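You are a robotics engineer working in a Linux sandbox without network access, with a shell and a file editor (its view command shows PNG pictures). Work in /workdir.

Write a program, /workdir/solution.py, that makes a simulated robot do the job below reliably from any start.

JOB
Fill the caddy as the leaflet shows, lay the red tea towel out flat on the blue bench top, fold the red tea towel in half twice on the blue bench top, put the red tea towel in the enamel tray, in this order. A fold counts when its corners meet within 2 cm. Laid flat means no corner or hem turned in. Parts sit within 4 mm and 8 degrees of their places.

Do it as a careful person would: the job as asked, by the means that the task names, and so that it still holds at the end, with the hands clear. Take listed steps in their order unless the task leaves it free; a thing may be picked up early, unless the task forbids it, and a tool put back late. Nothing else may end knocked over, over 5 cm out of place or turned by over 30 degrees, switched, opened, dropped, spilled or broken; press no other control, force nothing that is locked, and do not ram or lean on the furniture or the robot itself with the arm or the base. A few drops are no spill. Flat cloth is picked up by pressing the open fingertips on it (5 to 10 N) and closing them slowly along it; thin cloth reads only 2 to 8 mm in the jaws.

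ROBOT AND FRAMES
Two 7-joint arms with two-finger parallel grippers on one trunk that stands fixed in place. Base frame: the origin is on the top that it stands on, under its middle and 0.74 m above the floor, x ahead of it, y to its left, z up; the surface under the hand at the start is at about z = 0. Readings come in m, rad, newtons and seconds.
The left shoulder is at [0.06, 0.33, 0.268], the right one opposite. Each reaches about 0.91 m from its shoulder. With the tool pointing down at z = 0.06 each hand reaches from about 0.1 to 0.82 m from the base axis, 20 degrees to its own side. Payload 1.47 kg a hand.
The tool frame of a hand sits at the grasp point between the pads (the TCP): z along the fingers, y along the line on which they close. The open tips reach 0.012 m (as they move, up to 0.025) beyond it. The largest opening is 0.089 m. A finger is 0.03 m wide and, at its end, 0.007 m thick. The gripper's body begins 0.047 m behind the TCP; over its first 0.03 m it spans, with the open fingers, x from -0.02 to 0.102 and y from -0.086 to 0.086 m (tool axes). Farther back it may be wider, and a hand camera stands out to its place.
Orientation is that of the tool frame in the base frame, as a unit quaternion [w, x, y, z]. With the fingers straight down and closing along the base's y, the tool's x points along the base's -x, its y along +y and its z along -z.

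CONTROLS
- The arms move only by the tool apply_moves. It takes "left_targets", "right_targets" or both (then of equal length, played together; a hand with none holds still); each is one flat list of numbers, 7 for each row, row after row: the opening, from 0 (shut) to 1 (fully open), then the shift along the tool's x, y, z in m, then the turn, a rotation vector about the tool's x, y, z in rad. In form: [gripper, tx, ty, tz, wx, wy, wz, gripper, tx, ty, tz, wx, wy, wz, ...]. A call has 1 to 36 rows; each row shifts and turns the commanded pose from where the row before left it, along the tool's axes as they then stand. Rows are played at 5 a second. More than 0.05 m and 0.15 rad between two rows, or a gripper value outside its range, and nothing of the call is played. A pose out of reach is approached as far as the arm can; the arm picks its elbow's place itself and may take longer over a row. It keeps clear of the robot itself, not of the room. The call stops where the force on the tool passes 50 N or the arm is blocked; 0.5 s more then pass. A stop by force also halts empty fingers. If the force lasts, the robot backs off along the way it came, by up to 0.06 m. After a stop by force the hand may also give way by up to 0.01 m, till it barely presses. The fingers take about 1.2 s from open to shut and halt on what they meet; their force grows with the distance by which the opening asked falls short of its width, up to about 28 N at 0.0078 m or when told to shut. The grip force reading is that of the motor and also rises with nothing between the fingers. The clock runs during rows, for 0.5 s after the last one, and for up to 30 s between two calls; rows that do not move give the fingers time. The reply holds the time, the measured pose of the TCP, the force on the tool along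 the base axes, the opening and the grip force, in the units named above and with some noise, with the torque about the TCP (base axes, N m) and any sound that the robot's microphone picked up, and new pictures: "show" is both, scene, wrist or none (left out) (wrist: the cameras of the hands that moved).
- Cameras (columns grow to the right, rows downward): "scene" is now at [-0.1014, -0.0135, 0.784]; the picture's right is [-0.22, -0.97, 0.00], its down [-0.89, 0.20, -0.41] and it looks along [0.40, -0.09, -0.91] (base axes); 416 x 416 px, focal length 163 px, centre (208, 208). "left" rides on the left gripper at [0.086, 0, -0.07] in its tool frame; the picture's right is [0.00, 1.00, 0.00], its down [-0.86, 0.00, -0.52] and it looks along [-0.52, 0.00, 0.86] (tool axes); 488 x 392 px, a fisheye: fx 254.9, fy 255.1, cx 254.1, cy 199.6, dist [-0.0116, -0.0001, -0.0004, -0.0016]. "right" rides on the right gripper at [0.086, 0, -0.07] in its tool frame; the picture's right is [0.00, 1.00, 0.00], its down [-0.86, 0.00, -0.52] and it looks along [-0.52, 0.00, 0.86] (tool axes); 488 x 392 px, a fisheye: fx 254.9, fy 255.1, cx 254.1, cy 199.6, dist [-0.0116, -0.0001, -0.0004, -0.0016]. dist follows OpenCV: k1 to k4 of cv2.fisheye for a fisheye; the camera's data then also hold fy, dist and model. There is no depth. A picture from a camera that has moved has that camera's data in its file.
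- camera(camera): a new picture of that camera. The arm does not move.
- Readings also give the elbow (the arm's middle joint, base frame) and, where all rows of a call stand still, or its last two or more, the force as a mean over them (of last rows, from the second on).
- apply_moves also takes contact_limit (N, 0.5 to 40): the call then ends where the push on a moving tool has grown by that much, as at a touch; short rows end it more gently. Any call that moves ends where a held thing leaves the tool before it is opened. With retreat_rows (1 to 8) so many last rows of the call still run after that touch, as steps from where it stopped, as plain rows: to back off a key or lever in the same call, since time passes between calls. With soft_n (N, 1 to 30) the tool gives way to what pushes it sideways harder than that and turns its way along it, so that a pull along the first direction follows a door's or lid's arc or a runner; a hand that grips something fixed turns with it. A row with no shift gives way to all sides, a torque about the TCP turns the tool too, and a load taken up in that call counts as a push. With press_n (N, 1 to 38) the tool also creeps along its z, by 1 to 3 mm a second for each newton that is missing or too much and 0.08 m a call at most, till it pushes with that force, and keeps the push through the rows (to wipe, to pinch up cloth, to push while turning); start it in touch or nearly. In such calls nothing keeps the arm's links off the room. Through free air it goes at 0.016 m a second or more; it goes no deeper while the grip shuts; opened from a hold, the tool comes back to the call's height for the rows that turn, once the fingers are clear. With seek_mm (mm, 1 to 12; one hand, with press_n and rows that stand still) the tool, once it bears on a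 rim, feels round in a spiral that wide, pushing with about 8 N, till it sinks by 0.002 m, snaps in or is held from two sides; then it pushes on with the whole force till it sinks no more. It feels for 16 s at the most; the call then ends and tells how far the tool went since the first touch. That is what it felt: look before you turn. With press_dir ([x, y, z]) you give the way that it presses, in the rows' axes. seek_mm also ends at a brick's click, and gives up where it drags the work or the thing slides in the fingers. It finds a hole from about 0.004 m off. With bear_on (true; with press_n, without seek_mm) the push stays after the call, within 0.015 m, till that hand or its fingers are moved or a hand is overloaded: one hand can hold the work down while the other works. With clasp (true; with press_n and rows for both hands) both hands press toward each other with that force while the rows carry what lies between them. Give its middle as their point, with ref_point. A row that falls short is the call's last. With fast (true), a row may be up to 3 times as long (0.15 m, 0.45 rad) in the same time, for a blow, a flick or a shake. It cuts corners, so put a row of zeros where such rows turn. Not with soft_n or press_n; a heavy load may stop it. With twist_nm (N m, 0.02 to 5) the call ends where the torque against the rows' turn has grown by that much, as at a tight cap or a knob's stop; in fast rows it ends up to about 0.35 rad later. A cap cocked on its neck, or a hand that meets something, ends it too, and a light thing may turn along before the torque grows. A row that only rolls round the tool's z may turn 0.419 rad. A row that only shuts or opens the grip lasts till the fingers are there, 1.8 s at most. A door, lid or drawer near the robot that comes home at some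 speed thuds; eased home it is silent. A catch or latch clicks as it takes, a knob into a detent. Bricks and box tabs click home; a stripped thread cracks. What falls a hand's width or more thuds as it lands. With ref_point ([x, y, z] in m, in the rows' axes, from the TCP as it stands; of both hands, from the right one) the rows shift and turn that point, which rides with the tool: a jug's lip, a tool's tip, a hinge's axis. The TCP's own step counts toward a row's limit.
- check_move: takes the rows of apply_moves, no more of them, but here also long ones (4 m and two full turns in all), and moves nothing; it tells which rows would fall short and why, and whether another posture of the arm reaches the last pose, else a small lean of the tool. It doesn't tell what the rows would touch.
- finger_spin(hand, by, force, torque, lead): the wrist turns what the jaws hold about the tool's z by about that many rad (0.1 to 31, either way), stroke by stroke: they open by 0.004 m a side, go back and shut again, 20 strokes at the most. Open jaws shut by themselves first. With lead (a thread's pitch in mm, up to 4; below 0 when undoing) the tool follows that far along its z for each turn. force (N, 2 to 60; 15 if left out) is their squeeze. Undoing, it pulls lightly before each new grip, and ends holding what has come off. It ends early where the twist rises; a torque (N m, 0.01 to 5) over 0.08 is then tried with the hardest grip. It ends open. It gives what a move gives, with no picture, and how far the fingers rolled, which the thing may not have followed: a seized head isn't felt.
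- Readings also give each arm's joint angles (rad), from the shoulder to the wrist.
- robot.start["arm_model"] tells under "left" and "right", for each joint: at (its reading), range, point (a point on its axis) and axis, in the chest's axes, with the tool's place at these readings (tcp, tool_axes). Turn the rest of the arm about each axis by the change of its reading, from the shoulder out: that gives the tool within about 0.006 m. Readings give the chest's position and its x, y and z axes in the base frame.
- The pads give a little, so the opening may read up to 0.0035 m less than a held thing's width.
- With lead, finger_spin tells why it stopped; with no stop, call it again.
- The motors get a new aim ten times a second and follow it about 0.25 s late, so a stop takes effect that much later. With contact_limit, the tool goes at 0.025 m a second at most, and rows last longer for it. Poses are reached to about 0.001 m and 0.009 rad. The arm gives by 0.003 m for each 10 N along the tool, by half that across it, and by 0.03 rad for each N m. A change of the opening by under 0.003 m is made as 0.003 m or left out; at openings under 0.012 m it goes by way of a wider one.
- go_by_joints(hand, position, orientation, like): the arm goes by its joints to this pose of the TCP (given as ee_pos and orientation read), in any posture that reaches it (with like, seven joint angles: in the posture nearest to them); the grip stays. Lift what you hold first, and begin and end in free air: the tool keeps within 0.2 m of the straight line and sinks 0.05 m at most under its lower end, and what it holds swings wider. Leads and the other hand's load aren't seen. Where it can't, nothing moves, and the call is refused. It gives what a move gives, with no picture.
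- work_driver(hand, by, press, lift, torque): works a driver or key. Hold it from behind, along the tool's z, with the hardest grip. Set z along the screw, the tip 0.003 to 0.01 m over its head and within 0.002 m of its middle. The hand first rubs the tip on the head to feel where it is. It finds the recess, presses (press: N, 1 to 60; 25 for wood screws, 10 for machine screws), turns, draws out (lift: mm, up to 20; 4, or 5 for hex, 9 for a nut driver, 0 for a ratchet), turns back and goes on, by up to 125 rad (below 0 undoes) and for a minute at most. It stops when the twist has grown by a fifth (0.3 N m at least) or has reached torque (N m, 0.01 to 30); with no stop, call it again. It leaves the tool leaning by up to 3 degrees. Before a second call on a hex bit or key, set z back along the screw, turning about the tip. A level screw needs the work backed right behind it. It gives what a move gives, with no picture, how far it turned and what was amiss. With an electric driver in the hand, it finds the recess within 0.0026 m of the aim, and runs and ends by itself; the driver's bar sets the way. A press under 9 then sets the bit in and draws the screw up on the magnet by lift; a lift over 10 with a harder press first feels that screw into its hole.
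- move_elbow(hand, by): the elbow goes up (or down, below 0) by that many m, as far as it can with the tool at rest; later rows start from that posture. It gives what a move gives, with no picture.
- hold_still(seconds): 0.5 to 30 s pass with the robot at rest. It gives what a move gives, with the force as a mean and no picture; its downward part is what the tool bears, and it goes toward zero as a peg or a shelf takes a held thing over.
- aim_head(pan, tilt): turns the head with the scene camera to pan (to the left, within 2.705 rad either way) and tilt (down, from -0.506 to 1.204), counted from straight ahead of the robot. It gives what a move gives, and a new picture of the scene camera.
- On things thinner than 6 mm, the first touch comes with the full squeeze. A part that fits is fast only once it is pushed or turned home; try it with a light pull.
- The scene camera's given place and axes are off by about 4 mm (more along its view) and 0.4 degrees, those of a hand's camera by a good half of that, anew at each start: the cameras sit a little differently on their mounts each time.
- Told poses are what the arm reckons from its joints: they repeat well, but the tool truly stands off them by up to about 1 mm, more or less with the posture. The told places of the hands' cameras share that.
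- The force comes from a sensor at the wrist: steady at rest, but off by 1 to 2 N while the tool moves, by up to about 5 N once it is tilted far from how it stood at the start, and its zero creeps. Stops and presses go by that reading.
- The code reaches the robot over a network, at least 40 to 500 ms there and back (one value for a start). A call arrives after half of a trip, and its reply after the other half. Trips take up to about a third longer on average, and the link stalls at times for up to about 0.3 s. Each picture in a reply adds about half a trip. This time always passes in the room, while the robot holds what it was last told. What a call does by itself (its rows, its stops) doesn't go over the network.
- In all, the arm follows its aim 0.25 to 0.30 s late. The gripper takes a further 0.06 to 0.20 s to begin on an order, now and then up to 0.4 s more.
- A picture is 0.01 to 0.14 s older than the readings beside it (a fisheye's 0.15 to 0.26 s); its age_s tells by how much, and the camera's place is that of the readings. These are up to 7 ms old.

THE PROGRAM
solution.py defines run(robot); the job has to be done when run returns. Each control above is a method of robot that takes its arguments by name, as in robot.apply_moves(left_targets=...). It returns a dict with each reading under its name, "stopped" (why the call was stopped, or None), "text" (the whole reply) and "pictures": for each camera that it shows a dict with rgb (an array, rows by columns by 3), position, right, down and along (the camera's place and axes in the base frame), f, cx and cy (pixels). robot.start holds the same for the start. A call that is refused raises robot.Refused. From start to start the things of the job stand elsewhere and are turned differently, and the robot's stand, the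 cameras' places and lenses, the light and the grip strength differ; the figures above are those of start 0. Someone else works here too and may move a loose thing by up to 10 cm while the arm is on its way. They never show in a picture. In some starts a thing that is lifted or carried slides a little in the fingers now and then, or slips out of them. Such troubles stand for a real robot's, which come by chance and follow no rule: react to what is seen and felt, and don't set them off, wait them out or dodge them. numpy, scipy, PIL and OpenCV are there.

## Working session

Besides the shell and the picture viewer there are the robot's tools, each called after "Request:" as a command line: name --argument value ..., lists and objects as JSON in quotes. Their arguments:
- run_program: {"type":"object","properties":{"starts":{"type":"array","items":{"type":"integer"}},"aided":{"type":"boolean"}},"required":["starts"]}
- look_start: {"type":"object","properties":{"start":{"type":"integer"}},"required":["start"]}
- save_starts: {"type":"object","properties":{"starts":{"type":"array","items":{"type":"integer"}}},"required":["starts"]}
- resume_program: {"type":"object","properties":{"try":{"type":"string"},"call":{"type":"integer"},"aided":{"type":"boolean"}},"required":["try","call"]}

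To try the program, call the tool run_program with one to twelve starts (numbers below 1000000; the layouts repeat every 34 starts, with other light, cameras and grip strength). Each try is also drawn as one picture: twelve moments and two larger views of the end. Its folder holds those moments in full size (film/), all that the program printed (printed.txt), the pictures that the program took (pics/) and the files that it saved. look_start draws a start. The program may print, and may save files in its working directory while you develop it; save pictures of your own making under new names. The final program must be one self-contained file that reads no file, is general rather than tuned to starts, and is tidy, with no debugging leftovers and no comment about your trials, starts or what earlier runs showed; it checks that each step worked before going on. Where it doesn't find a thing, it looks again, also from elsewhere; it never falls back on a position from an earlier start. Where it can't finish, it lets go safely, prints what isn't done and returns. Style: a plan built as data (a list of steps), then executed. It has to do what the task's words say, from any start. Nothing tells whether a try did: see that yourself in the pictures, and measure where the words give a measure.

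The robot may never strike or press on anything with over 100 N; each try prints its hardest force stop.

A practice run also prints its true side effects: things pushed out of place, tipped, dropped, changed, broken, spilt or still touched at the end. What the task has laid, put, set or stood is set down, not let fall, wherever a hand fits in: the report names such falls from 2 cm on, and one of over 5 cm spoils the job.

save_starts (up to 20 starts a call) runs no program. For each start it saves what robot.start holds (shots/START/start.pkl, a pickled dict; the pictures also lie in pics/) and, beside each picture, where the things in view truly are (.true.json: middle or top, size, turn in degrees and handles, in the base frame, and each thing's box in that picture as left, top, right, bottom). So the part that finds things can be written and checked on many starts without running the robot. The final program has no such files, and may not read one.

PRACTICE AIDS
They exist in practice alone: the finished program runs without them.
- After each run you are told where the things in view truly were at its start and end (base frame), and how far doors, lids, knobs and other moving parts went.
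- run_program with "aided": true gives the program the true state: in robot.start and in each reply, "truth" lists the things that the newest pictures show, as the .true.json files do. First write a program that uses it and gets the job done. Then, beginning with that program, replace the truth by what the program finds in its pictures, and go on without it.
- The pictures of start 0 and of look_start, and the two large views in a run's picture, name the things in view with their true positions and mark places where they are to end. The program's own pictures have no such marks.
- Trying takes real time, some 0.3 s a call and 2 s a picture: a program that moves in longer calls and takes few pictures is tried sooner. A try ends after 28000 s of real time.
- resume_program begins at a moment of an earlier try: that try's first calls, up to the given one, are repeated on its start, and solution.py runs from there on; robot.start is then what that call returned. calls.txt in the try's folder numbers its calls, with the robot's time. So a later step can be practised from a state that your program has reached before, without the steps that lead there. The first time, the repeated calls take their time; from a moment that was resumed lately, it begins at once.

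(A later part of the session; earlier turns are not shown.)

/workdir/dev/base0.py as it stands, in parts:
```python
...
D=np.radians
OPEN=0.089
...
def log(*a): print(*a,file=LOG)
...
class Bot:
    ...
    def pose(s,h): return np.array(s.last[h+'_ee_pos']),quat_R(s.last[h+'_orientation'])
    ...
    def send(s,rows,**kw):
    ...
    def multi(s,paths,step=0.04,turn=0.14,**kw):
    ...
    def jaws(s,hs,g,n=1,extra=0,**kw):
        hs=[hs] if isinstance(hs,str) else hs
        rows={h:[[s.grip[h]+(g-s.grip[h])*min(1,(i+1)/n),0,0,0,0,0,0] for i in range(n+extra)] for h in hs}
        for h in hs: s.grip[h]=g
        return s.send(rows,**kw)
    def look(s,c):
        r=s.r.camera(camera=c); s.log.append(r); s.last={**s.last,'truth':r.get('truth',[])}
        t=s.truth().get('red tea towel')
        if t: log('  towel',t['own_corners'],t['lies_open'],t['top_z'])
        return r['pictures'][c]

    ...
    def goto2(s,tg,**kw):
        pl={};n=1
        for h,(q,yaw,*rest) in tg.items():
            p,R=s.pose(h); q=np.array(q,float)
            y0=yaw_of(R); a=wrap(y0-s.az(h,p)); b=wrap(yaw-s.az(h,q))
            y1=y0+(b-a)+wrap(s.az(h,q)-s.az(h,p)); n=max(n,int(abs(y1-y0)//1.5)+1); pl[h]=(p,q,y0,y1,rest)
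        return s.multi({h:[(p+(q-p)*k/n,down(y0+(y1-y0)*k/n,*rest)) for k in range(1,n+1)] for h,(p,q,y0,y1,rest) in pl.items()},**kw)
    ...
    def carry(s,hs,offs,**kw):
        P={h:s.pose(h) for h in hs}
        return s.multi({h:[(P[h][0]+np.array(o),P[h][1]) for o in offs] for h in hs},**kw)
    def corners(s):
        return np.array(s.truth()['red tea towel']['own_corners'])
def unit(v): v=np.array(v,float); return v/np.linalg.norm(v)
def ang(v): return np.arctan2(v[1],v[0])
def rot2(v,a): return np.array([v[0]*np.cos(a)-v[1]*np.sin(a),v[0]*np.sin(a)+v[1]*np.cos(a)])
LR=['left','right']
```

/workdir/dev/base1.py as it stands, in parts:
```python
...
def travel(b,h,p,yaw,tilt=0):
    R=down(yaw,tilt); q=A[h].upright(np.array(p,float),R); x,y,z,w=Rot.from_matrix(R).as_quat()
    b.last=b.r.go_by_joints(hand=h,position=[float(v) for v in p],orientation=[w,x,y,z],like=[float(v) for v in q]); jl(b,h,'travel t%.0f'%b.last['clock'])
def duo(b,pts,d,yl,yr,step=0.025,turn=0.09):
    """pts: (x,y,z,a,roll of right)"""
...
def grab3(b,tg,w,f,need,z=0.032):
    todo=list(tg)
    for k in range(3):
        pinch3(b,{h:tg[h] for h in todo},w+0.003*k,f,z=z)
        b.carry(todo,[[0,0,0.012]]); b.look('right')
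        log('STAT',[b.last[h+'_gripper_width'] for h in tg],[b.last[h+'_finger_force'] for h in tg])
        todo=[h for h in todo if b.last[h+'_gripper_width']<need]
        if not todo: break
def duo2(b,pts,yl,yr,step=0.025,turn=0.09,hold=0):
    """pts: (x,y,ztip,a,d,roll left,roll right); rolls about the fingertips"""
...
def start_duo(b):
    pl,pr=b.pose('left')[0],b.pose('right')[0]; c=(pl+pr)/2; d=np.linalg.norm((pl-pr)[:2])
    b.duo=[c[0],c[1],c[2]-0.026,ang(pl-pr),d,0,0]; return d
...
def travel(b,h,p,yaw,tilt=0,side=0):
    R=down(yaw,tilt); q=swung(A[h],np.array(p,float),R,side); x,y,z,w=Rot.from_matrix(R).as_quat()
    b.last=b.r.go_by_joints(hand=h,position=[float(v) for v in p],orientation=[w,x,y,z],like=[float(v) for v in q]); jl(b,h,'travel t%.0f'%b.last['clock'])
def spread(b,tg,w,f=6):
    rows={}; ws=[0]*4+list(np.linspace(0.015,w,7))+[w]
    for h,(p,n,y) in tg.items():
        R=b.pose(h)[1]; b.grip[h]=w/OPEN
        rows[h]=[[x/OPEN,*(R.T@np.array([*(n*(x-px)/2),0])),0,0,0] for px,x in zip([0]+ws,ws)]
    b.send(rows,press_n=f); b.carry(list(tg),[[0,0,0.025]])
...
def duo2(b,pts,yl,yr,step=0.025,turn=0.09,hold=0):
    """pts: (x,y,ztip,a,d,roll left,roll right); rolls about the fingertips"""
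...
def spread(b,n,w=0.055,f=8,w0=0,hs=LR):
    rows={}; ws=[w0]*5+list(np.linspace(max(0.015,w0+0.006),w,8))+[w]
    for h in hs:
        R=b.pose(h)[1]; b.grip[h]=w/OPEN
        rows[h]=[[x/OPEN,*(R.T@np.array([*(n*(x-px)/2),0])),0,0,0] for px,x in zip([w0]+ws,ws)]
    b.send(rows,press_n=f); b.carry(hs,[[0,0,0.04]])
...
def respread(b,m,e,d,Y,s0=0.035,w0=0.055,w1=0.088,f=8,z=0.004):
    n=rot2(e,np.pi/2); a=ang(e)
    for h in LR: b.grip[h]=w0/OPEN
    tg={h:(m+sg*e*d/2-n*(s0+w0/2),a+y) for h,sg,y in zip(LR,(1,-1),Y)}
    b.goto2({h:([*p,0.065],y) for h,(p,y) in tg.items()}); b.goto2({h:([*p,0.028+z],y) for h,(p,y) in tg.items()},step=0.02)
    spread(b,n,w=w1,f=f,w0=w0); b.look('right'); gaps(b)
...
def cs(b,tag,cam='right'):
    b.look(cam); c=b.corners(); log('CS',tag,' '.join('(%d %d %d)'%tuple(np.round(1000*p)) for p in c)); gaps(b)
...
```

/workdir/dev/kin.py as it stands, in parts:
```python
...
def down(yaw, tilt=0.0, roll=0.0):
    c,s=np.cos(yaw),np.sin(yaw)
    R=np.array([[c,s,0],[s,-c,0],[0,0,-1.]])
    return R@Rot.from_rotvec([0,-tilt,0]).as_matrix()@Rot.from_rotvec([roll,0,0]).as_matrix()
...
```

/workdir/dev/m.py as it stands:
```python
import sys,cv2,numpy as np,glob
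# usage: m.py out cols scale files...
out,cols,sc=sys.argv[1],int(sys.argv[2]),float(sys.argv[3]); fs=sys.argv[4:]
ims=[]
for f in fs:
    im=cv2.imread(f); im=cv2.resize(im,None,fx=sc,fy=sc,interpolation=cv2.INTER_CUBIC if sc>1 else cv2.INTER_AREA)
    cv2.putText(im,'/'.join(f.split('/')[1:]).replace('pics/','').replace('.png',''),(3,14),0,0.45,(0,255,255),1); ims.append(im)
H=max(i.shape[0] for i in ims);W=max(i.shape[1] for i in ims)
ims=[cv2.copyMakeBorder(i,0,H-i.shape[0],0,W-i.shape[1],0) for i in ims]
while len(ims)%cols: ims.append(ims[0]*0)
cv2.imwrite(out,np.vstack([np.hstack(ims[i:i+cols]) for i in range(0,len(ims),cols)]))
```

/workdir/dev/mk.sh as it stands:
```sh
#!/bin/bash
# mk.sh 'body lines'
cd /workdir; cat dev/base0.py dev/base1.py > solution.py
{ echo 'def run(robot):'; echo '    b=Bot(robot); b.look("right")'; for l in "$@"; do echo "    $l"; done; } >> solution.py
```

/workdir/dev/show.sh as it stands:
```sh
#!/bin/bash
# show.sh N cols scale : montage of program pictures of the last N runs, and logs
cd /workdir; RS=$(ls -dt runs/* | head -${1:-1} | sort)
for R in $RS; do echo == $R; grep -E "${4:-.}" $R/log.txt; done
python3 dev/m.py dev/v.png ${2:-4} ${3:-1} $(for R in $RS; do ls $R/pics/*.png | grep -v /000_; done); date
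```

View /workdir/dev/v.png

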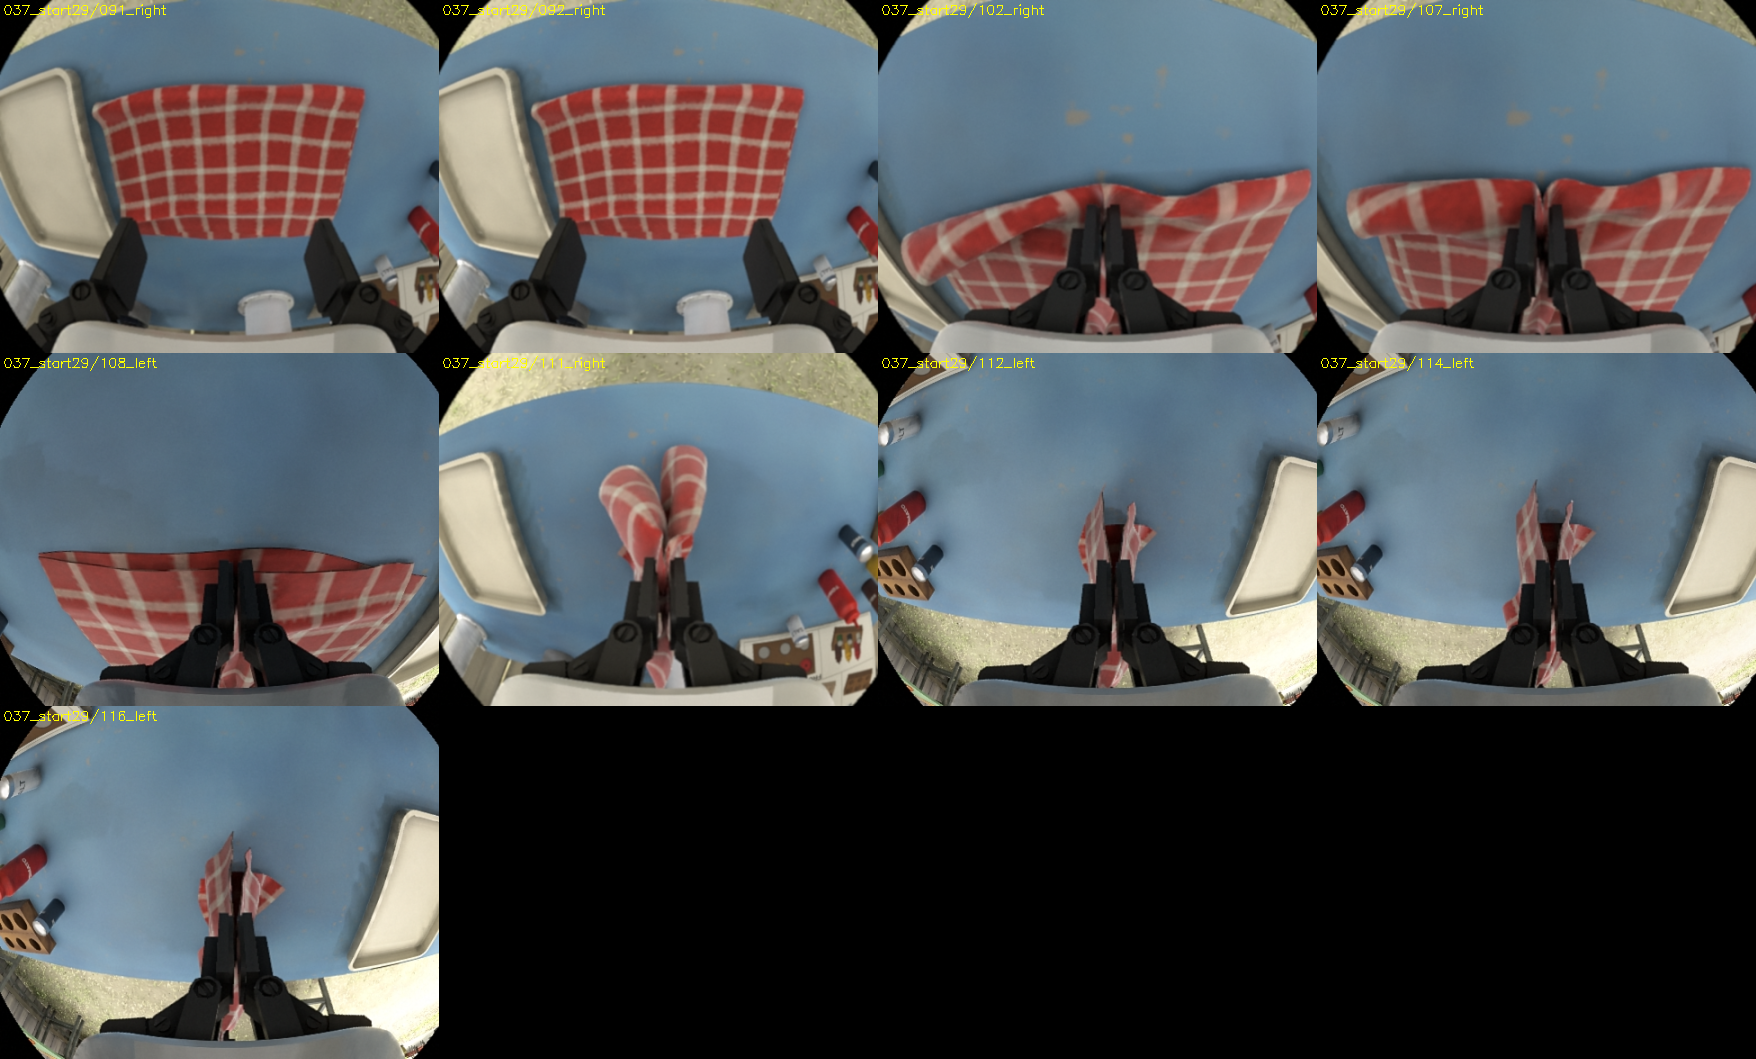

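```bash
cd /workdir; ls runs/033_start29/pics | tail -30 | tr '\n' ' '; python3 dev/m.py dev/v.png 4 0.9 $(ls runs/033_start29/pics/*.png | tail -12); grep -E "towel" runs/033_start29/log.txt | tail -12
```

```text
068_right.json 068_right.png 072_right.json 072_right.png 075_right.json 075_right.png 077_right.json 077_right.png 081_right.json 081_right.png 086_right.json 086_right.png 092_right.json 092_right.png 100_right.json 100_right.png 103_right.json 103_right.png 105_right.json 105_right.png 106_left.json 106_left.png 109_right.json 109_right.png 111_right.json 111_right.png 115_right.json 115_right.png 119_right.json 119_right.png   towel [[0.318, -0.094, 0.003], [0.335, -0.4, 0.003], [0.296, -0.395, 0.001], [0.283, -0.089, 0.001]] 0.49 0.022
  towel [[0.284, -0.094, 0.003], [0.315, -0.392, 0.003], [0.296, -0.396, 0.001], [0.283, -0.089, 0.001]] 0.5 0.022
  towel [[0.284, -0.094, 0.003], [0.315, -0.392, 0.003], [0.296, -0.396, 0.001], [0.283, -0.089, 0.001]] 0.5 0.022
  towel [[0.249, -0.342, 0.003], [0.549, -0.349, 0.003], [0.546, -0.392, 0.001], [0.245, -0.341, 0.001]] 0.51 0.023
  towel [[0.286, -0.347, 0.004], [0.552, -0.349, 0.003], [0.551, -0.391, 0.001], [0.281, -0.344, 0.001]] 0.47 0.025
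  towel [[0.323, -0.347, 0.284], [0.337, -0.336, 0.025], [0.316, -0.359, 0.028], [0.321, -0.345, 0.279]] 0.08 0.309
  towel [[0.542, -0.346, 0.078], [0.355, -0.34, 0.001], [0.349, -0.365, 0.004], [0.542, -0.346, 0.072]] 0.36 0.103
  towel [[0.542, -0.346, 0.078], [0.355, -0.34, 0.001], [0.349, -0.365, 0.004], [0.542, -0.346, 0.072]] 0.36 0.103
  towel [[0.442, -0.351, 0.056], [0.354, -0.34, 0.001], [0.348, -0.364, 0.005], [0.439, -0.352, 0.05]] 0.3 0.078
  towel [[0.394, -0.352, 0.006], [0.354, -0.339, 0.001], [0.346, -0.363, 0.004], [0.39, -0.35, 0.003]] 0.27 0.029
  towel [[0.364, -0.353, 0.004], [0.351, -0.339, 0.001], [0.343, -0.362, 0.004], [0.365, -0.339, 0.004]] 0.27 0.025
  towel [[0.364, -0.353, 0.004], [0.351, -0.339, 0.001], [0.343, -0.362, 0.004], [0.365, -0.339, 0.004]] 0.27 0.025
```

View /workdir/dev/v.png

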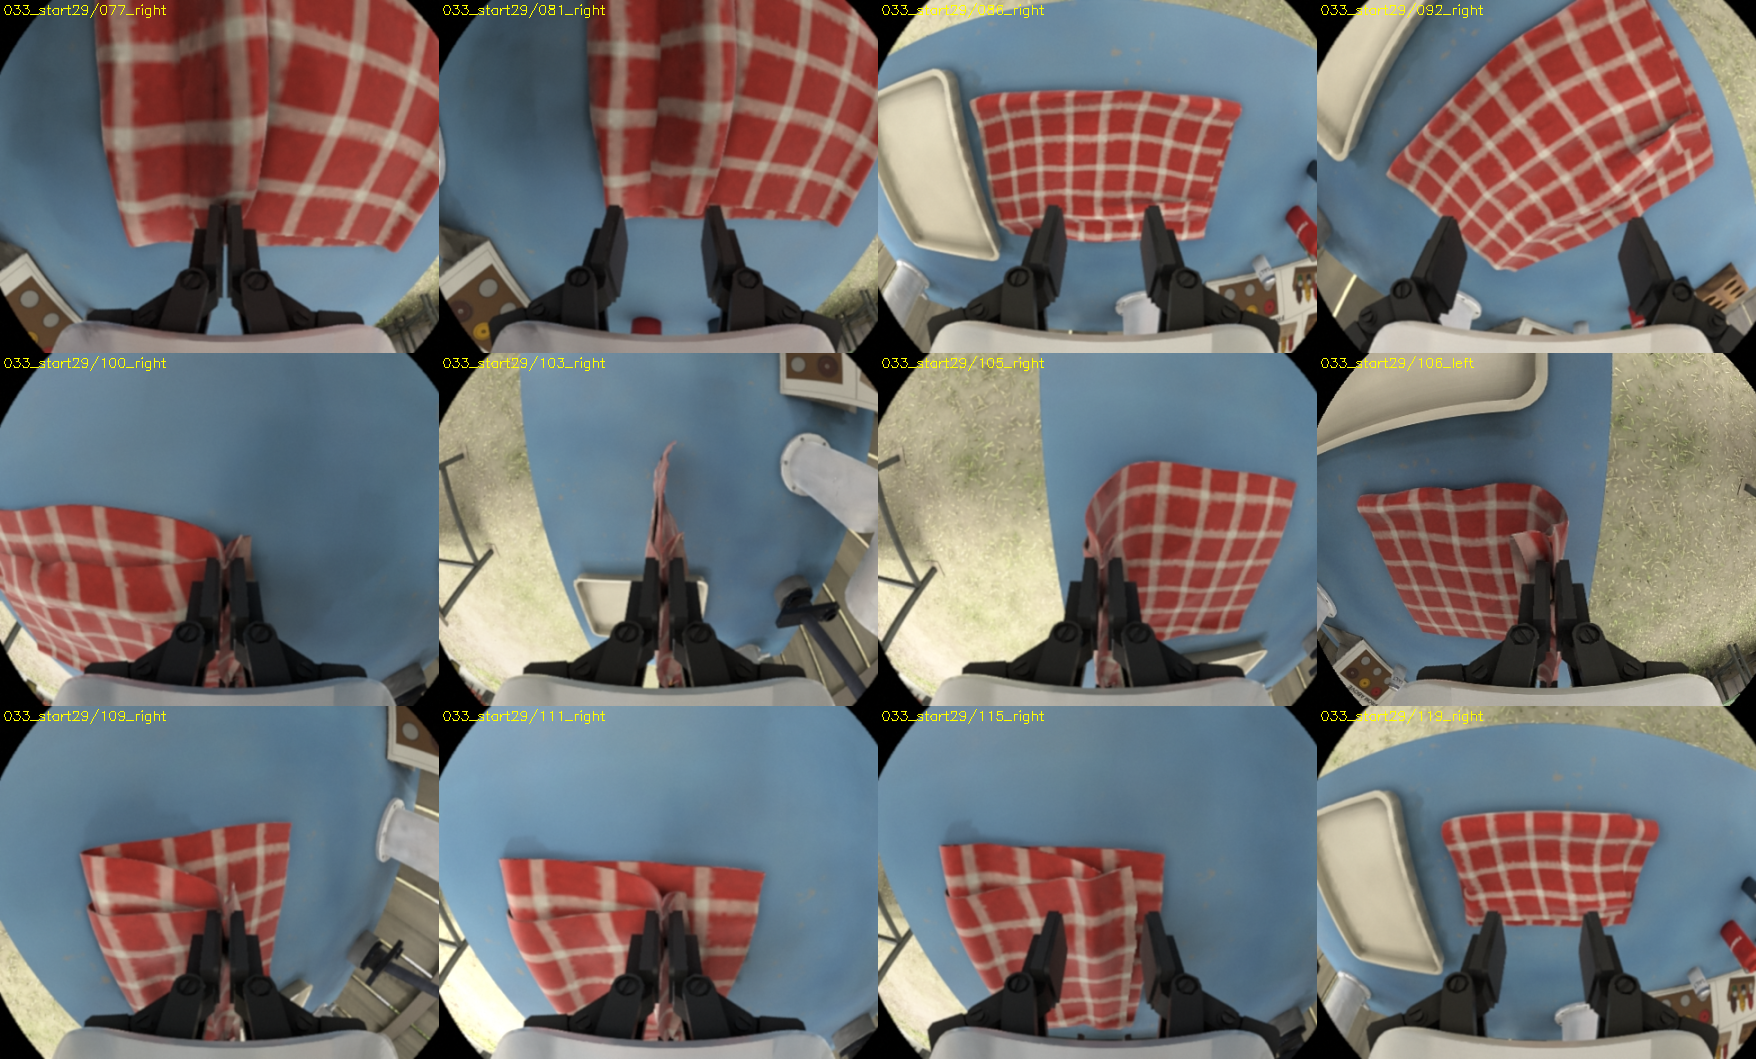

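```bash
cd /workdir; cat >> dev/base1.py <<'EOF'
def rel4(b,tag,h,i,j):
    c=b.corners(); p,R=b.pose(h); tip=p+0.026*R[:,2]
    log('REL',tag,' '.join('(%d %d %d)'%tuple(np.round(1000*(c[k]-tip))) for k in (i,j)))
def op2b(b,w=0.044,f=10,T=0.049,Th=0.0465,ins=0.015,d0=0.19,xl=0.29,y=-0.22,pull=0.003,wo=0.05,f2=8,rho=D(-35),zl=0.008,short=0.002,re=True):
    c=b.corners()[:,:2]; k1=(c[0]+c[3])/2; k2=(c[1]+c[2])/2; n=unit(k1-k2); e=rot2(n,-np.pi/2); a=ang(e)
    tg={'left':(k1+(ins+d0)*e-T*n,n,a),'right':(k1+ins*e-T*n,n,a)}
    travel(b,'right',[tg['right'][0][0]-0.02,tg['right'][0][1],0.13],a); travel(b,'left',[tg['left'][0][0]+0.02,tg['left'][0][1]+0.05,0.13],a)
    grab3(b,tg,w,f,0.0035,z=0.036); rel4(b,'pinched','right',0,3); d=start_duo(b)+pull; x0,y0,_,a=b.duo[:4]
    L=0.31-Th; q=D(90); Y=(0,0)
    duo2(b,[(x0,y0-0.04,0.11,D(25),d,0,0),(x0,y,0.2,D(60),d,0,0),(xl,y,L+0.03,q,d,0,0)],*Y,hold=5); cs(b,'hang'); rel4(b,'hang','right',0,3)
    duo2(b,[(xl,y,L+0.008,q,d,0,0),(xl+0.035,y,L-0.012,q,d,0,0),(xl+0.10,y,L-0.06,q,d,0,0),(xl+0.22,y,L-0.175,q,d,0,0)],*Y,step=0.015); cs(b,'reversal')
    c=b.corners()[:,:2]; e=np.array([0,1.]); m=(c[1]+c[2])/2+(ins+d0/2)*e; n=rot2(e,np.pi/2); d-=pull/2
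    at=lambda s,z,r:(*(m-s*n),z,q,d,r,r)
    duo2(b,[at(Th+0.09,L-0.18,0),at(Th+0.04,0.06,rho),at(Th+short-0.002,0.02+zl,rho)],*Y,step=0.015)
    duo2(b,[at(Th+short,0.008+zl,rho),at(Th+short,0.005+zl,0)],*Y,step=0.01); cs(b,'landed'); rel4(b,'landed','right',0,3)
    spread(b,n,f=f2,w=wo); cs(b,'spread')
    if re:
        respread(b,m,e,d,Y,s0=0.022,w0=0.05,w1=0.075,z=0.008); cs(b,'respread')
    b.carry(LR,[[0,0,0.06]]); b.look('left')
EOF
dev/mk.sh "op2b(b)"
```

```text
(no output)
```

Request:
resume_program --try "runs/035_start29" --call 68 --aided true

```text
start 29: the program ran to its end; ended at 171 s after 31 calls; force stops 0; side effects: none; picture: runs/038_start29/film.png
truly, at the start (base frame, m): sauce caddy middle [0.47, -0.767, 0.017], turned 97.0 degrees; tomato sauce bottle middle [0.312, -0.599, 0.065], turned 175.0 degrees; mustard bottle middle [0.34, -0.731, 0.065], turned 67.0 degrees; relish bottle middle [0.268, -0.766, 0.065], turned -162.0 degrees; salt pot middle [0.19, -0.567, 0.035], turned 131.0 degrees; pepper pot middle [0.412, -0.597, 0.035], turned -53.0 degrees; herb pot middle [0.237, -0.688, 0.035], turned -180.0 degrees; red tea towel middle [0.381, -0.293, 0.003], its own corners [[0.452, -0.25, 0.002], [0.188, -0.098, 0.004], [0.37, -0.319, 0.002], [0.569, -0.489, 0.004]], 72% lying open; blue bench top top [0.24, -0.3, 0.0], turned 90.0 degrees; towel tray top [0.395, 0.045, 0.004], turned 90.0 degrees; enamel tray middle [0.395, 0.045, 0.015], turned 90.0 degrees; leaflet middle [0.049, -0.667, 0.133], turned 92.0 degrees
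truly, at the end (base frame, m): sauce caddy middle [0.47, -0.767, 0.017], turned 97.0 degrees; tomato sauce bottle middle [0.312, -0.599, 0.065], turned 175.0 degrees; mustard bottle middle [0.34, -0.731, 0.065], turned 67.0 degrees; relish bottle middle [0.268, -0.766, 0.065], turned -162.0 degrees; salt pot middle [0.19, -0.567, 0.035], turned 131.0 degrees; pepper pot middle [0.412, -0.597, 0.035], turned -53.0 degrees; herb pot middle [0.237, -0.688, 0.035], turned -180.0 degrees; red tea towel middle [0.371, -0.189, 0.009], its own corners [[0.356, -0.308, 0.013], [0.314, -0.335, 0.001], [0.324, -0.275, 0.001], [0.35, -0.135, 0.007]], 28% lying open; blue bench top top [0.24, -0.3, 0.0], turned 90.0 degrees; towel tray top [0.395, 0.045, 0.004], turned 90.0 degrees; enamel tray middle [0.395, 0.045, 0.015], turned 90.0 degrees
```

```bash
cd /workdir; dev/mk.sh "op2b(b,w=0.066,T=0.078,Th=0.0775,wo=0.08,re=False)"
```

```text
(no output)
```

Request:
resume_program --try "runs/035_start29" --call 68 --aided true

```text
start 29: the program ran to its end; ended at 161 s after 20 calls; force stops 0; side effects: none; picture: runs/039_start29/film.png
truly, at the start (base frame, m): sauce caddy middle [0.47, -0.767, 0.017], turned 97.0 degrees; tomato sauce bottle middle [0.312, -0.599, 0.065], turned 175.0 degrees; mustard bottle middle [0.34, -0.731, 0.065], turned 67.0 degrees; relish bottle middle [0.268, -0.766, 0.065], turned -162.0 degrees; salt pot middle [0.19, -0.567, 0.035], turned 131.0 degrees; pepper pot middle [0.412, -0.597, 0.035], turned -53.0 degrees; herb pot middle [0.237, -0.688, 0.035], turned -180.0 degrees; red tea towel middle [0.381, -0.293, 0.003], its own corners [[0.452, -0.25, 0.002], [0.188, -0.098, 0.004], [0.37, -0.319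, 0.002], [0.569, -0.489, 0.004]], 72% lying open; blue bench top top [0.24, -0.3, 0.0], turned 90.0 degrees; towel tray top [0.395, 0.045, 0.004], turned 90.0 degrees; enamel tray middle [0.395, 0.045, 0.015], turned 90.0 degrees; leaflet middle [0.049, -0.667, 0.133], turned 92.0 degrees
truly, at the end (base frame, m): sauce caddy middle [0.47, -0.767, 0.017], turned 97.0 degrees; tomato sauce bottle middle [0.312, -0.599, 0.065], turned 175.0 degrees; mustard bottle middle [0.34, -0.731, 0.065], turned 67.0 degrees; relish bottle middle [0.268, -0.766, 0.065], turned -162.0 degrees; salt pot middle [0.19, -0.567, 0.035], turned 131.0 degrees; pepper pot middle [0.412, -0.597, 0.035], turned -53.0 degrees; herb pot middle [0.237, -0.688, 0.035], turned -180.0 degrees; red tea towel middle [0.39, -0.192, 0.007], its own corners [[0.331, -0.29, 0.004], [0.333, -0.318, 0.002], [0.295, -0.287, 0.002], [0.377, -0.29, 0.004]], 28% lying open; blue bench top top [0.24, -0.3, 0.0], turned 90.0 degrees; towel tray top [0.395, 0.045, 0.004], turned 90.0 degrees; enamel tray middle [0.395, 0.045, 0.015], turned 90.0 degrees
```

```bash
cd /workdir; dev/show.sh 2 5 0.8 'STAT|CS|GAPS|>>|REL'
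```

```text
== runs/038_start29
STAT [0.0041, 0.0033] [9.0, 27.8]
STAT [0.0041, 0.0107] [8.5, 28.0]
REL pinched (-16 3 3) (-13 17 -4)
CS hang (290 -336 297) (259 -321 34) (325 -277 1) (272 -130 122)
GAPS 01 265 32 198 03 271 12 86 02 304 13 211
REL hang (-1 -20 3) (-19 186 -172)
CS reversal (510 -336 91) (305 -336 1) (327 -275 1) (366 -139 23)
GAPS 01 224 32 143 03 253 12 65 02 213 13 207
CS landed (365 -313 16) (316 -338 1) (330 -275 1) (357 -135 7)
GAPS 01 57 32 143 03 178 12 65 02 54 13 207
REL landed (0 -21 3) (-8 157 -6)
CS spread (355 -309 13) (314 -336 1) (326 -275 1) (352 -136 7)
GAPS 01 51 32 142 03 173 12 62 02 46 13 204
GAPS 01 51 32 143 03 173 12 61 02 48 13 203
CS respread (356 -308 13) (314 -335 1) (324 -275 1) (350 -135 7)
GAPS 01 51 32 143 03 173 12 61 02 48 13 203
== runs/039_start29
STAT [0.0041, 0.0111] [27.8, 26.3]
REL pinched (-9 31 -5) (-8 30 -7)
CS hang (275 -318 233) (285 -318 22) (275 -285 4) (289 -316 221)
GAPS 01 211 32 220 03 19 12 39 02 231 13 199
REL hang (-16 -2 -29) (-2 0 -41)
CS reversal (493 -319 28) (322 -320 2) (286 -285 2) (497 -317 18)
GAPS 01 173 32 214 03 11 12 50 02 211 13 176
CS landed (355 -293 6) (335 -319 2) (298 -287 2) (380 -291 3)
GAPS 01 33 32 82 03 25 12 49 02 57 13 53
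REL landed (-29 -4 -7) (-4 -2 -10)
CS spread (331 -290 4) (333 -318 2) (295 -287 2) (377 -290 4)
GAPS 01 28 32 82 03 46 12 49 02 36 13 52
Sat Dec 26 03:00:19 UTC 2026
```

View /workdir/dev/v.png

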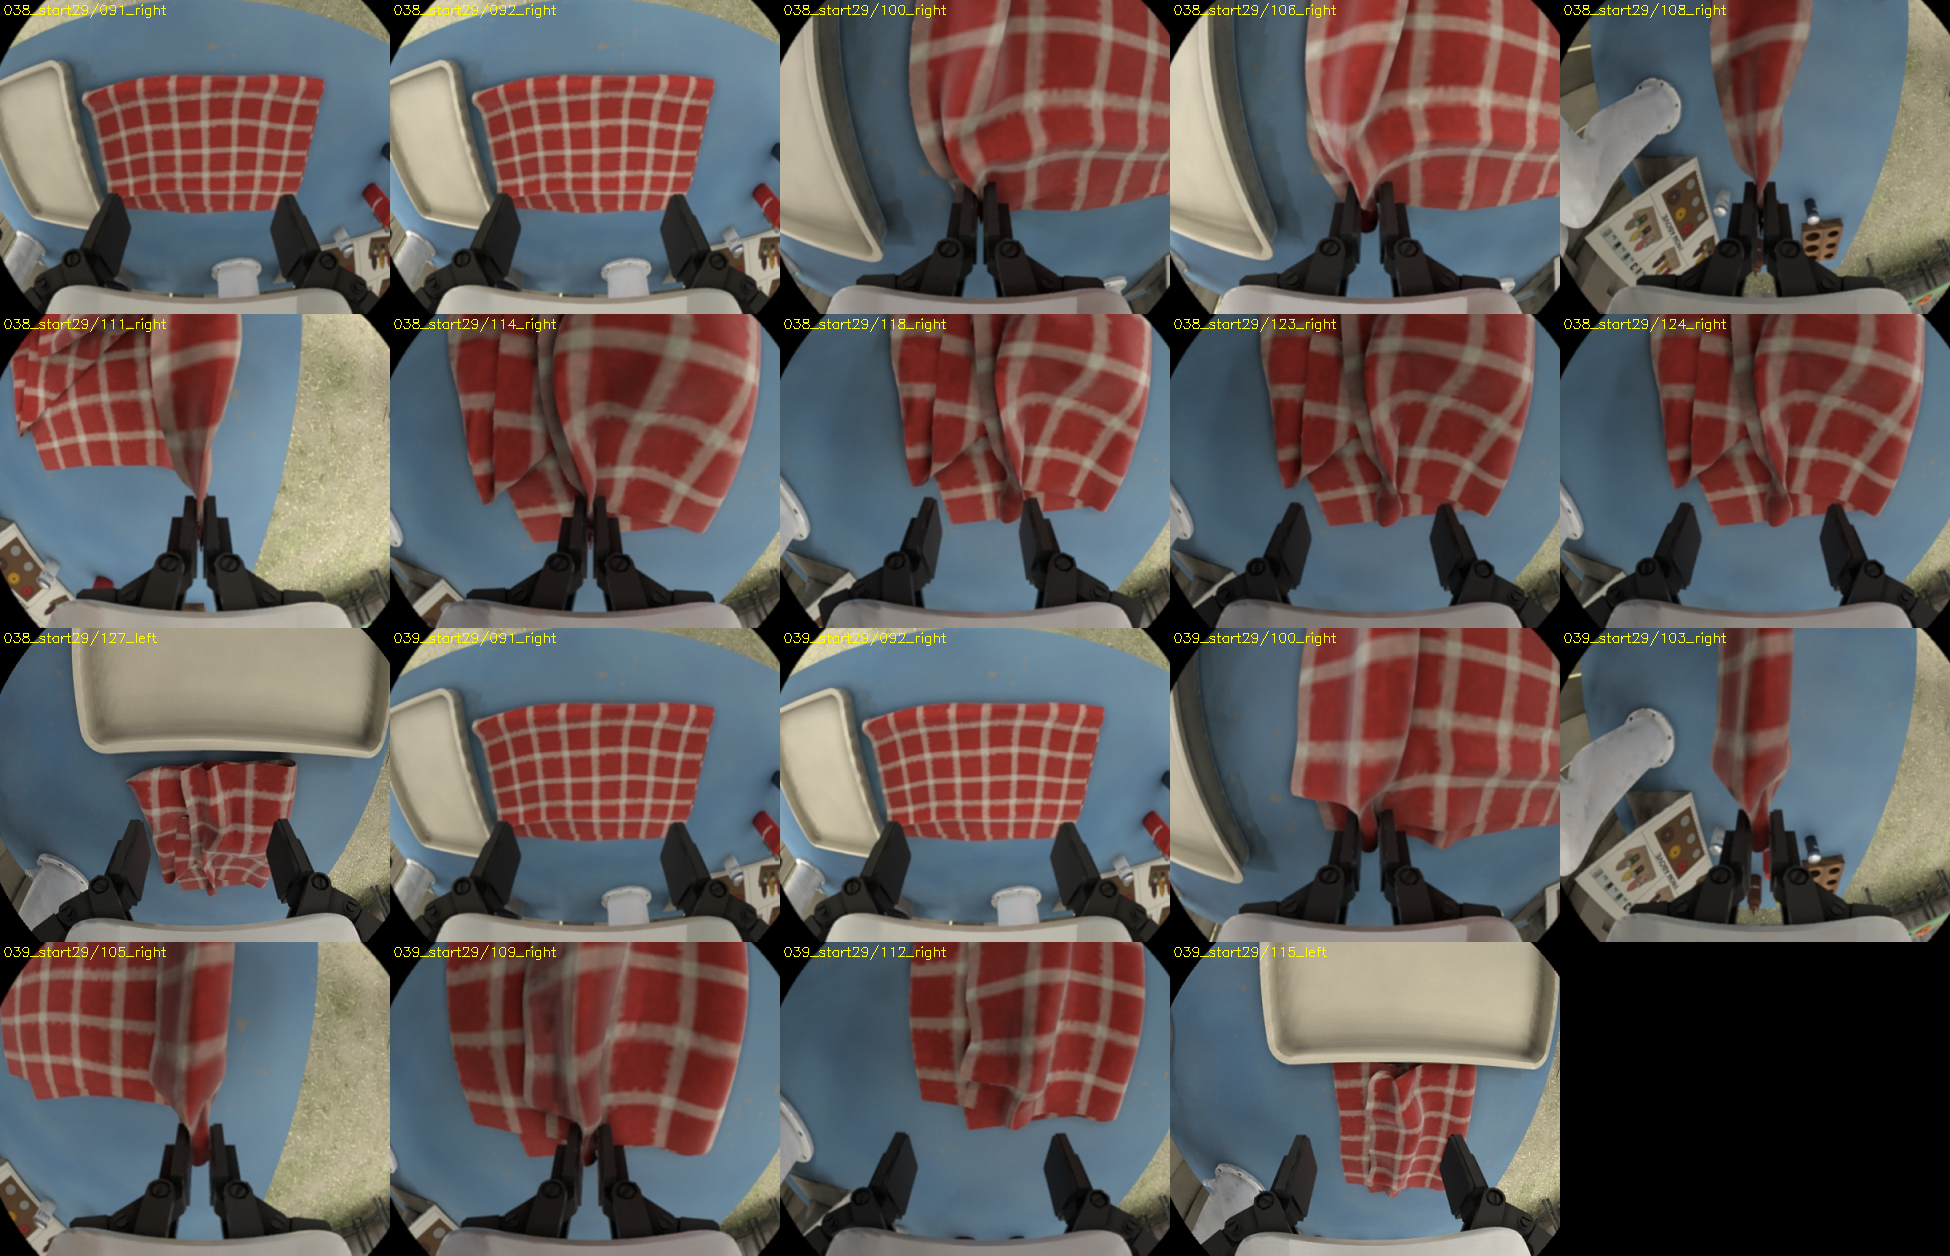

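```bash
cd /workdir; cat >> dev/base1.py <<'EOF'
def leanR(n,yaw,rho):
    return Rot.from_rotvec(rho*np.array([-n[1],n[0],0])).as_matrix()@down(yaw)
def push(b,tg,w,f,rho=D(6),z=0.034,dw=0.004,stop=0):
    """tg: hand->(anchor xy, direction to the edge, yaw); outer finger lower by rho"""
    for h in tg: b.grip[h]=w/OPEN
    b.goto2({h:([*(p+n*w/2),z+0.02],y) for h,(p,n,y) in tg.items()})
    P={}
    for h,(p,n,y) in tg.items():
        R=leanR(n,y,rho); P[h]=[(np.array([*(p+n*w/2),z-0.024])-0.024*R[:,2],R)]
    b.multi(P,step=0.02)
    k=int(np.ceil((w-0.016)/dw)); ws=[w]*5+list(np.linspace(w,0.016,k+1)[1:])+[0,0,0]; rows={}
    for h,(p,n,y) in tg.items():
        R=b.pose(h)[1]; b.grip[h]=0
        rows[h]=[[x/OPEN,*(R.T@np.array([*(n*(max(x,0.003)-max(px,0.003))/2),0])),0,0,0] for px,x in zip([w]+ws,ws)]
    return b.send(rows,press_n=f)
def stat3(b,trials,ins=0.015):
    first=True
    for TL,TR,w,f,rho in trials:
        c=b.corners()[:,:2]; k1=(c[0]+c[3])/2; k2=(c[1]+c[2])/2; e=unit(k1-k2); n=rot2(e,np.pi/2); a=ang(e)
        tg={'left':(k1-ins*e-TL*n,n,a),'right':(k2+ins*e-TR*n,n,a+np.pi)}
        if first:
            for h in LR: travel(b,h,[*tg[h][0],0.12],tg[h][2])
            first=False
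        push(b,tg,w,f,D(rho)); b.look('left'); b.look('right'); b.carry(LR,[[0,0,0.04]])
        log('STAT',[b.last[h+'_gripper_width'] for h in tg],[b.last[h+'_finger_force'] for h in tg])
        b.look('left'); cs(b,'up'); rel4(b,'L','left',0,3); rel4(b,'R','right',1,2)
        b.carry(LR,[[0,0,-0.032]]); b.jaws(LR,0.04/OPEN,extra=2); b.carry(LR,[[0,0,0.03]]); b.look('left'); cs(b,'open')
EOF
dev/mk.sh "stat3(b,[(0.02,0.033,0.045,8,6)])"
```

```text
(no output)
```

Request:
resume_program --try "runs/035_start29" --call 68 --aided true

```text
start 29: the program ran to its end; ended at 140 s after 16 calls; force stops 0; side effects: none; picture: runs/040_start29/film.png
truly, at the start (base frame, m): sauce caddy middle [0.47, -0.767, 0.017], turned 97.0 degrees; tomato sauce bottle middle [0.312, -0.599, 0.065], turned 175.0 degrees; mustard bottle middle [0.34, -0.731, 0.065], turned 67.0 degrees; relish bottle middle [0.268, -0.766, 0.065], turned -162.0 degrees; salt pot middle [0.19, -0.567, 0.035], turned 131.0 degrees; pepper pot middle [0.412, -0.597, 0.035], turned -53.0 degrees; herb pot middle [0.237, -0.688, 0.035], turned -180.0 degrees; red tea towel middle [0.381, -0.293, 0.003], its own corners [[0.452, -0.25, 0.002], [0.188, -0.098, 0.004], [0.37, -0.319, 0.002], [0.569, -0.489, 0.004]], 72% lying open; blue bench top top [0.24, -0.3, 0.0], turned 90.0 degrees; towel tray top [0.395, 0.045, 0.004], turned 90.0 degrees; enamel tray middle [0.395, 0.045, 0.015], turned 90.0 degrees; leaflet middle [0.049, -0.667, 0.133], turned 92.0 degrees
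truly, at the end (base frame, m): tomato sauce bottle middle [0.312, -0.599, 0.065], turned 175.0 degrees; relish bottle middle [0.268, -0.766, 0.065], turned -162.0 degrees; salt pot middle [0.19, -0.567, 0.035], turned 131.0 degrees; herb pot middle [0.237, -0.688, 0.035], turned -180.0 degrees; red tea towel middle [0.394, -0.251, 0.003], its own corners [[0.292, -0.094, 0.003], [0.307, -0.407, 0.003], [0.286, -0.406, 0.001], [0.288, -0.101, 0.001]], 50% lying open; blue bench top top [0.24, -0.3, 0.0], turned 90.0 degrees; towel tray top [0.395, 0.045, 0.004], turned 90.0 degrees; enamel tray middle [0.395, 0.045, 0.015], turned 90.0 degrees; leaflet middle [0.049, -0.667, 0.133], turned 92.0 degrees
```

```bash
cd /workdir; dev/show.sh 1 4 1 'STAT|CS|GAPS|>>|REL'
```

```text
== runs/040_start29
STAT [0.0019, 0.0067] [10.2, 13.5]
CS up (303 -92 52) (317 -404 41) (318 -403 36) (286 -99 1)
GAPS 01 313 32 308 03 54 12 5 02 312 13 309
REL L (-2 18 16) (-19 11 -35)
REL R (-2 -15 4) (-1 -14 -1)
CS open (292 -94 3) (307 -407 3) (286 -406 1) (288 -101 1)
GAPS 01 313 32 305 03 8 12 21 02 312 13 307
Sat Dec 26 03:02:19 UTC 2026
```

View /workdir/dev/v.png

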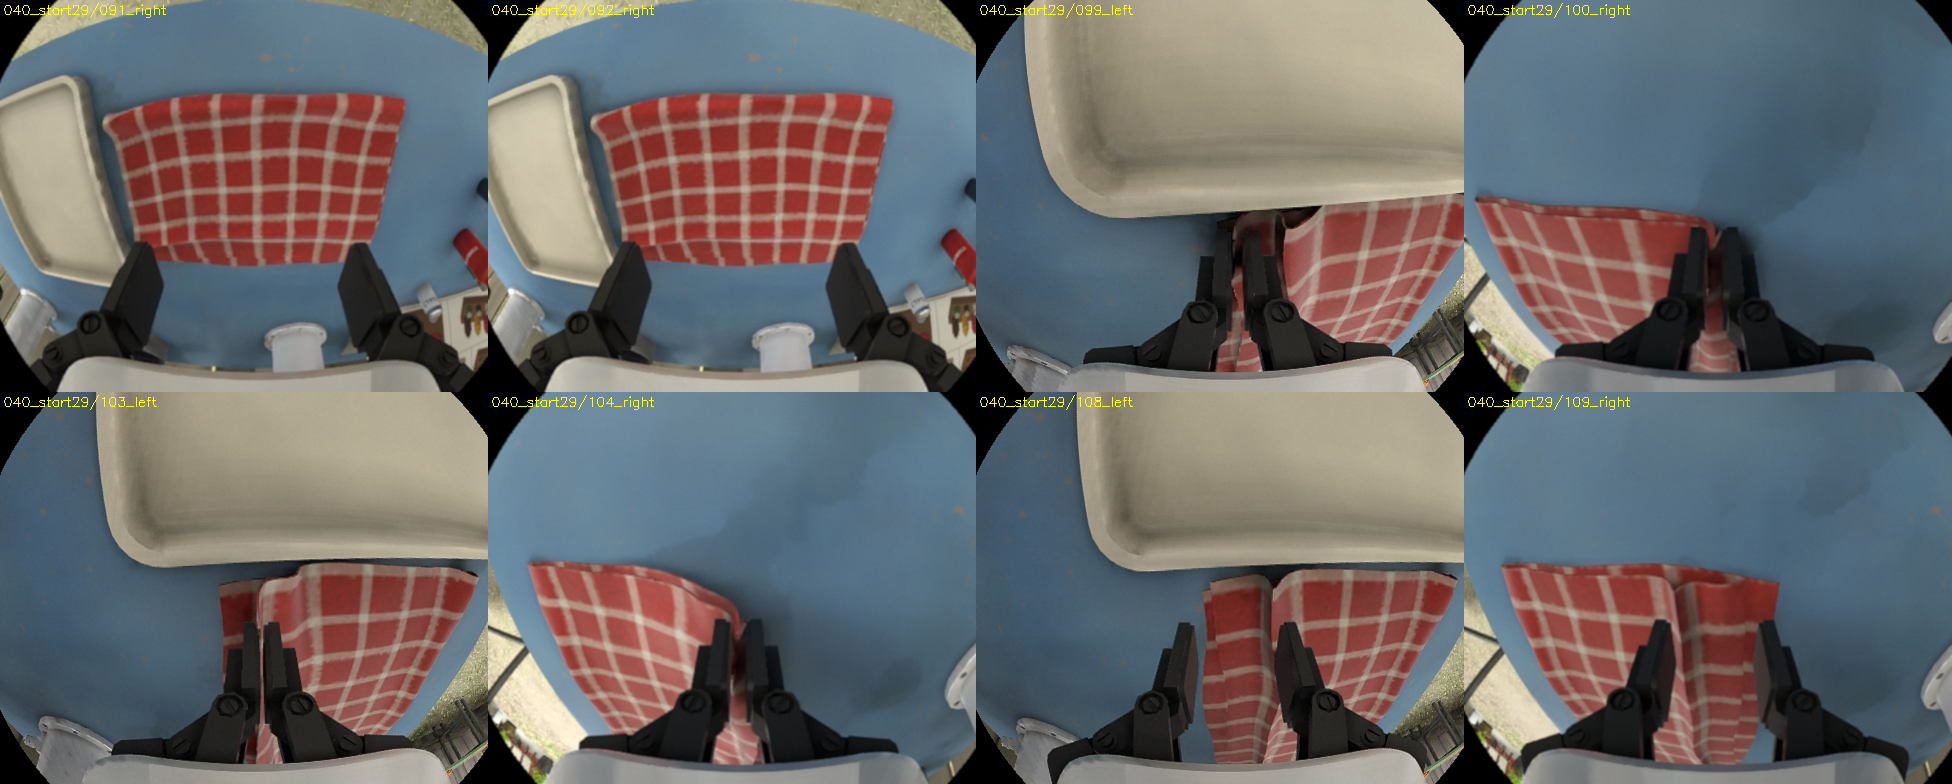

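```bash
cd /workdir; cat >> dev/base1.py <<'EOF'
def stat3(b,trials,ins=0.015,pics=False,IJ=((0,3),(1,2))):
    first=True
    for T,w,f,rho in trials:
        c=b.corners()[:,:2]; k1=c[list(IJ[0])].mean(0); k2=c[list(IJ[1])].mean(0); e=unit(k1-k2); n=rot2(e,np.pi/2); a=ang(e)
        tg={'left':(k1-ins*e-T*n,n,a),'right':(k2+ins*e-T*n,n,a+np.pi)}
        if first:
            for h in LR: travel(b,h,[*tg[h][0],0.12],tg[h][2])
            first=False
        push(b,tg,w,f,D(rho)); Z={h:b.pose(h)[0][2] for h in LR}
        b.carry(LR,[[0,0,0.03]]); W={h:(1000*b.last[h+'_gripper_width'],b.last[h+'_finger_force']) for h in LR}
        if pics: b.look('left')
        b.look('right'); c2=b.corners(); o={}
        for h,ij in zip(LR,IJ):
            p,R=b.pose(h); tip=p+0.026*R[:,2]
            o[h]='g0 %3.0f z %.1f w %.1f F %2.0f '%(1000*(c[ij[0]]-c[ij[1]])@n,1000*Z[h],*W[h])+' '.join('(%3.0f %3.0f)'%(1000*(c2[k]-tip)[:2]@n,1000*(c2[k]-tip)[2]) for k in ij)
        b.carry(LR,[[*(n*0.004),-0.024]]); b.jaws(LR,0.05/OPEN,extra=1); b.carry(LR,[[*(n*0.01),0.03]]); b.look('right'); c3=b.corners()
        log('STAT T%.0f w%.0f f%.0f r%.0f'%(T*1000,w*1000,f,rho),' | '.join(o[h]+' back '+' '.join('%3.0f'%(1000*(c3[k,:2]-c[k])@n) for k in ij) for h,ij in zip(LR,IJ)))
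EOF
dev/mk.sh "stat3(b,[(0.02,0.035,8,r) for r in (9,12,15)]+[(0.015,0.03,8,r) for r in (9,12,15)]+[(0.025,0.04,8,r) for r in (9,12)])"
```

```text
(no output)
```

Request:
resume_program --try "runs/035_start29" --call 68 --aided true

```text
start 29: the program ran to its end; ended at 222 s after 75 calls; force stops 0; side effects: pressed on fence south with the arm or base; picture: runs/041_start29/film.png
truly, at the start (base frame, m): sauce caddy middle [0.47, -0.767, 0.017], turned 97.0 degrees; tomato sauce bottle middle [0.312, -0.599, 0.065], turned 175.0 degrees; mustard bottle middle [0.34, -0.731, 0.065], turned 67.0 degrees; relish bottle middle [0.268, -0.766, 0.065], turned -162.0 degrees; salt pot middle [0.19, -0.567, 0.035], turned 131.0 degrees; pepper pot middle [0.412, -0.597, 0.035], turned -53.0 degrees; herb pot middle [0.237, -0.688, 0.035], turned -180.0 degrees; red tea towel middle [0.381, -0.293, 0.003], its own corners [[0.452, -0.25, 0.002], [0.188, -0.098, 0.004], [0.37, -0.319, 0.002], [0.569, -0.489, 0.004]], 72% lying open; blue bench top top [0.24, -0.3, 0.0], turned 90.0 degrees; towel tray top [0.395, 0.045, 0.004], turned 90.0 degrees; enamel tray middle [0.395, 0.045, 0.015], turned 90.0 degrees; leaflet middle [0.049, -0.667, 0.133], turned 92.0 degrees
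truly, at the end (base frame, m): sauce caddy middle [0.47, -0.767, 0.017], turned 97.0 degrees; mustard bottle middle [0.34, -0.731, 0.065], turned 67.0 degrees; relish bottle middle [0.268, -0.766, 0.065], turned -162.0 degrees; salt pot middle [0.19, -0.567, 0.035], turned 131.0 degrees; herb pot middle [0.237, -0.688, 0.035], turned -180.0 degrees; red tea towel middle [0.42, -0.25, 0.002], its own corners [[0.321, -0.089, 0.005], [0.314, -0.397, 0.004], [0.319, -0.407, 0.001], [0.307, -0.104, 0.001]], 51% lying open; blue bench top top [0.24, -0.3, 0.0], turned 90.0 degrees; towel tray top [0.395, 0.045, 0.004], turned 90.0 degrees; enamel tray middle [0.395, 0.045, 0.015], turned 90.0 degrees; leaflet middle [0.049, -0.667, 0.133], turned 92.0 degrees
```

```bash
cd /workdir; dev/show.sh 1 6 0.65 'STAT|CS|GAPS|>>|REL'
```

```text
== runs/041_start29
STAT T20 w35 f8 r9 g0  -5 z 27.5 w 1.9 F  9 (  1   4) (  2   2) back -11  -9 | g0  -1 z 27.7 w 1.9 F  6 (  1   4) (  1   1) back  -5  -7
STAT T20 w35 f8 r12 g0  -7 z 25.6 w 1.5 F 28 (  8  -6) ( 13 -26) back  22   8 | g0   1 z 26.4 w 0.0 F 23 ( 20 -28) ( 17 -29) back  -2  -5
  >> the right forearm leant on something, up to 251 N
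  >> stopped in row 1 (right hand): the arm was blocked (forearm on something outside); the commanded pose is now the measured one
STAT T20 w35 f8 r15 g0   7 z 26.5 w 1.9 F 28 (  5  14) ( 12 -27) back  -8  -7 | g0   4 z 31.1 w 1.9 F 28 (  1   4) (  4  -1) back  -6  -2
STAT T15 w30 f8 r9 g0   7 z 27.0 w 1.9 F 28 (  2  13) ( 12 -26) back  -6   0 | g0  -0 z 28.6 w 1.9 F 28 (  1   5) (  5  -1) back   2  -2
STAT T15 w30 f8 r12 g0   1 z 27.6 w 1.9 F 28 (  3   9) ( 17 -28) back  -3   0 | g0   4 z 28.8 w 2.2 F 28 (  2   9) (  7  -4) back  -0   0
  >> the right forearm leant on something, up to 116 N
  >> stopped in row 1 (right hand): the arm was blocked (forearm on something outside); the commanded pose is now the measured one
STAT T15 w30 f8 r15 g0  -2 z 28.8 w 1.9 F 28 (  1   5) ( 15 -28) back   0  -3 | g0   4 z 31.9 w 2.2 F 28 (  2  10) (  5  -1) back   4   4
  >> the right forearm leant on something, up to 22 N
STAT T25 w40 f8 r9 g0   1 z 26.4 w 1.9 F 28 (  3  16) ( 13 -26) back -16 -12 | g0   4 z 28.1 w 2.2 F 11 (  1   5) (  5  -2) back -11 -12
STAT T25 w40 f8 r12 g0  -3 z 27.4 w 1.9 F  9 (  2   9) ( 18 -28) back -13  -2 | g0   5 z 30.4 w 2.2 F 28 (  2   9) (  7  -2) back  -9  -9
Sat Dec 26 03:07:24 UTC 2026
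```

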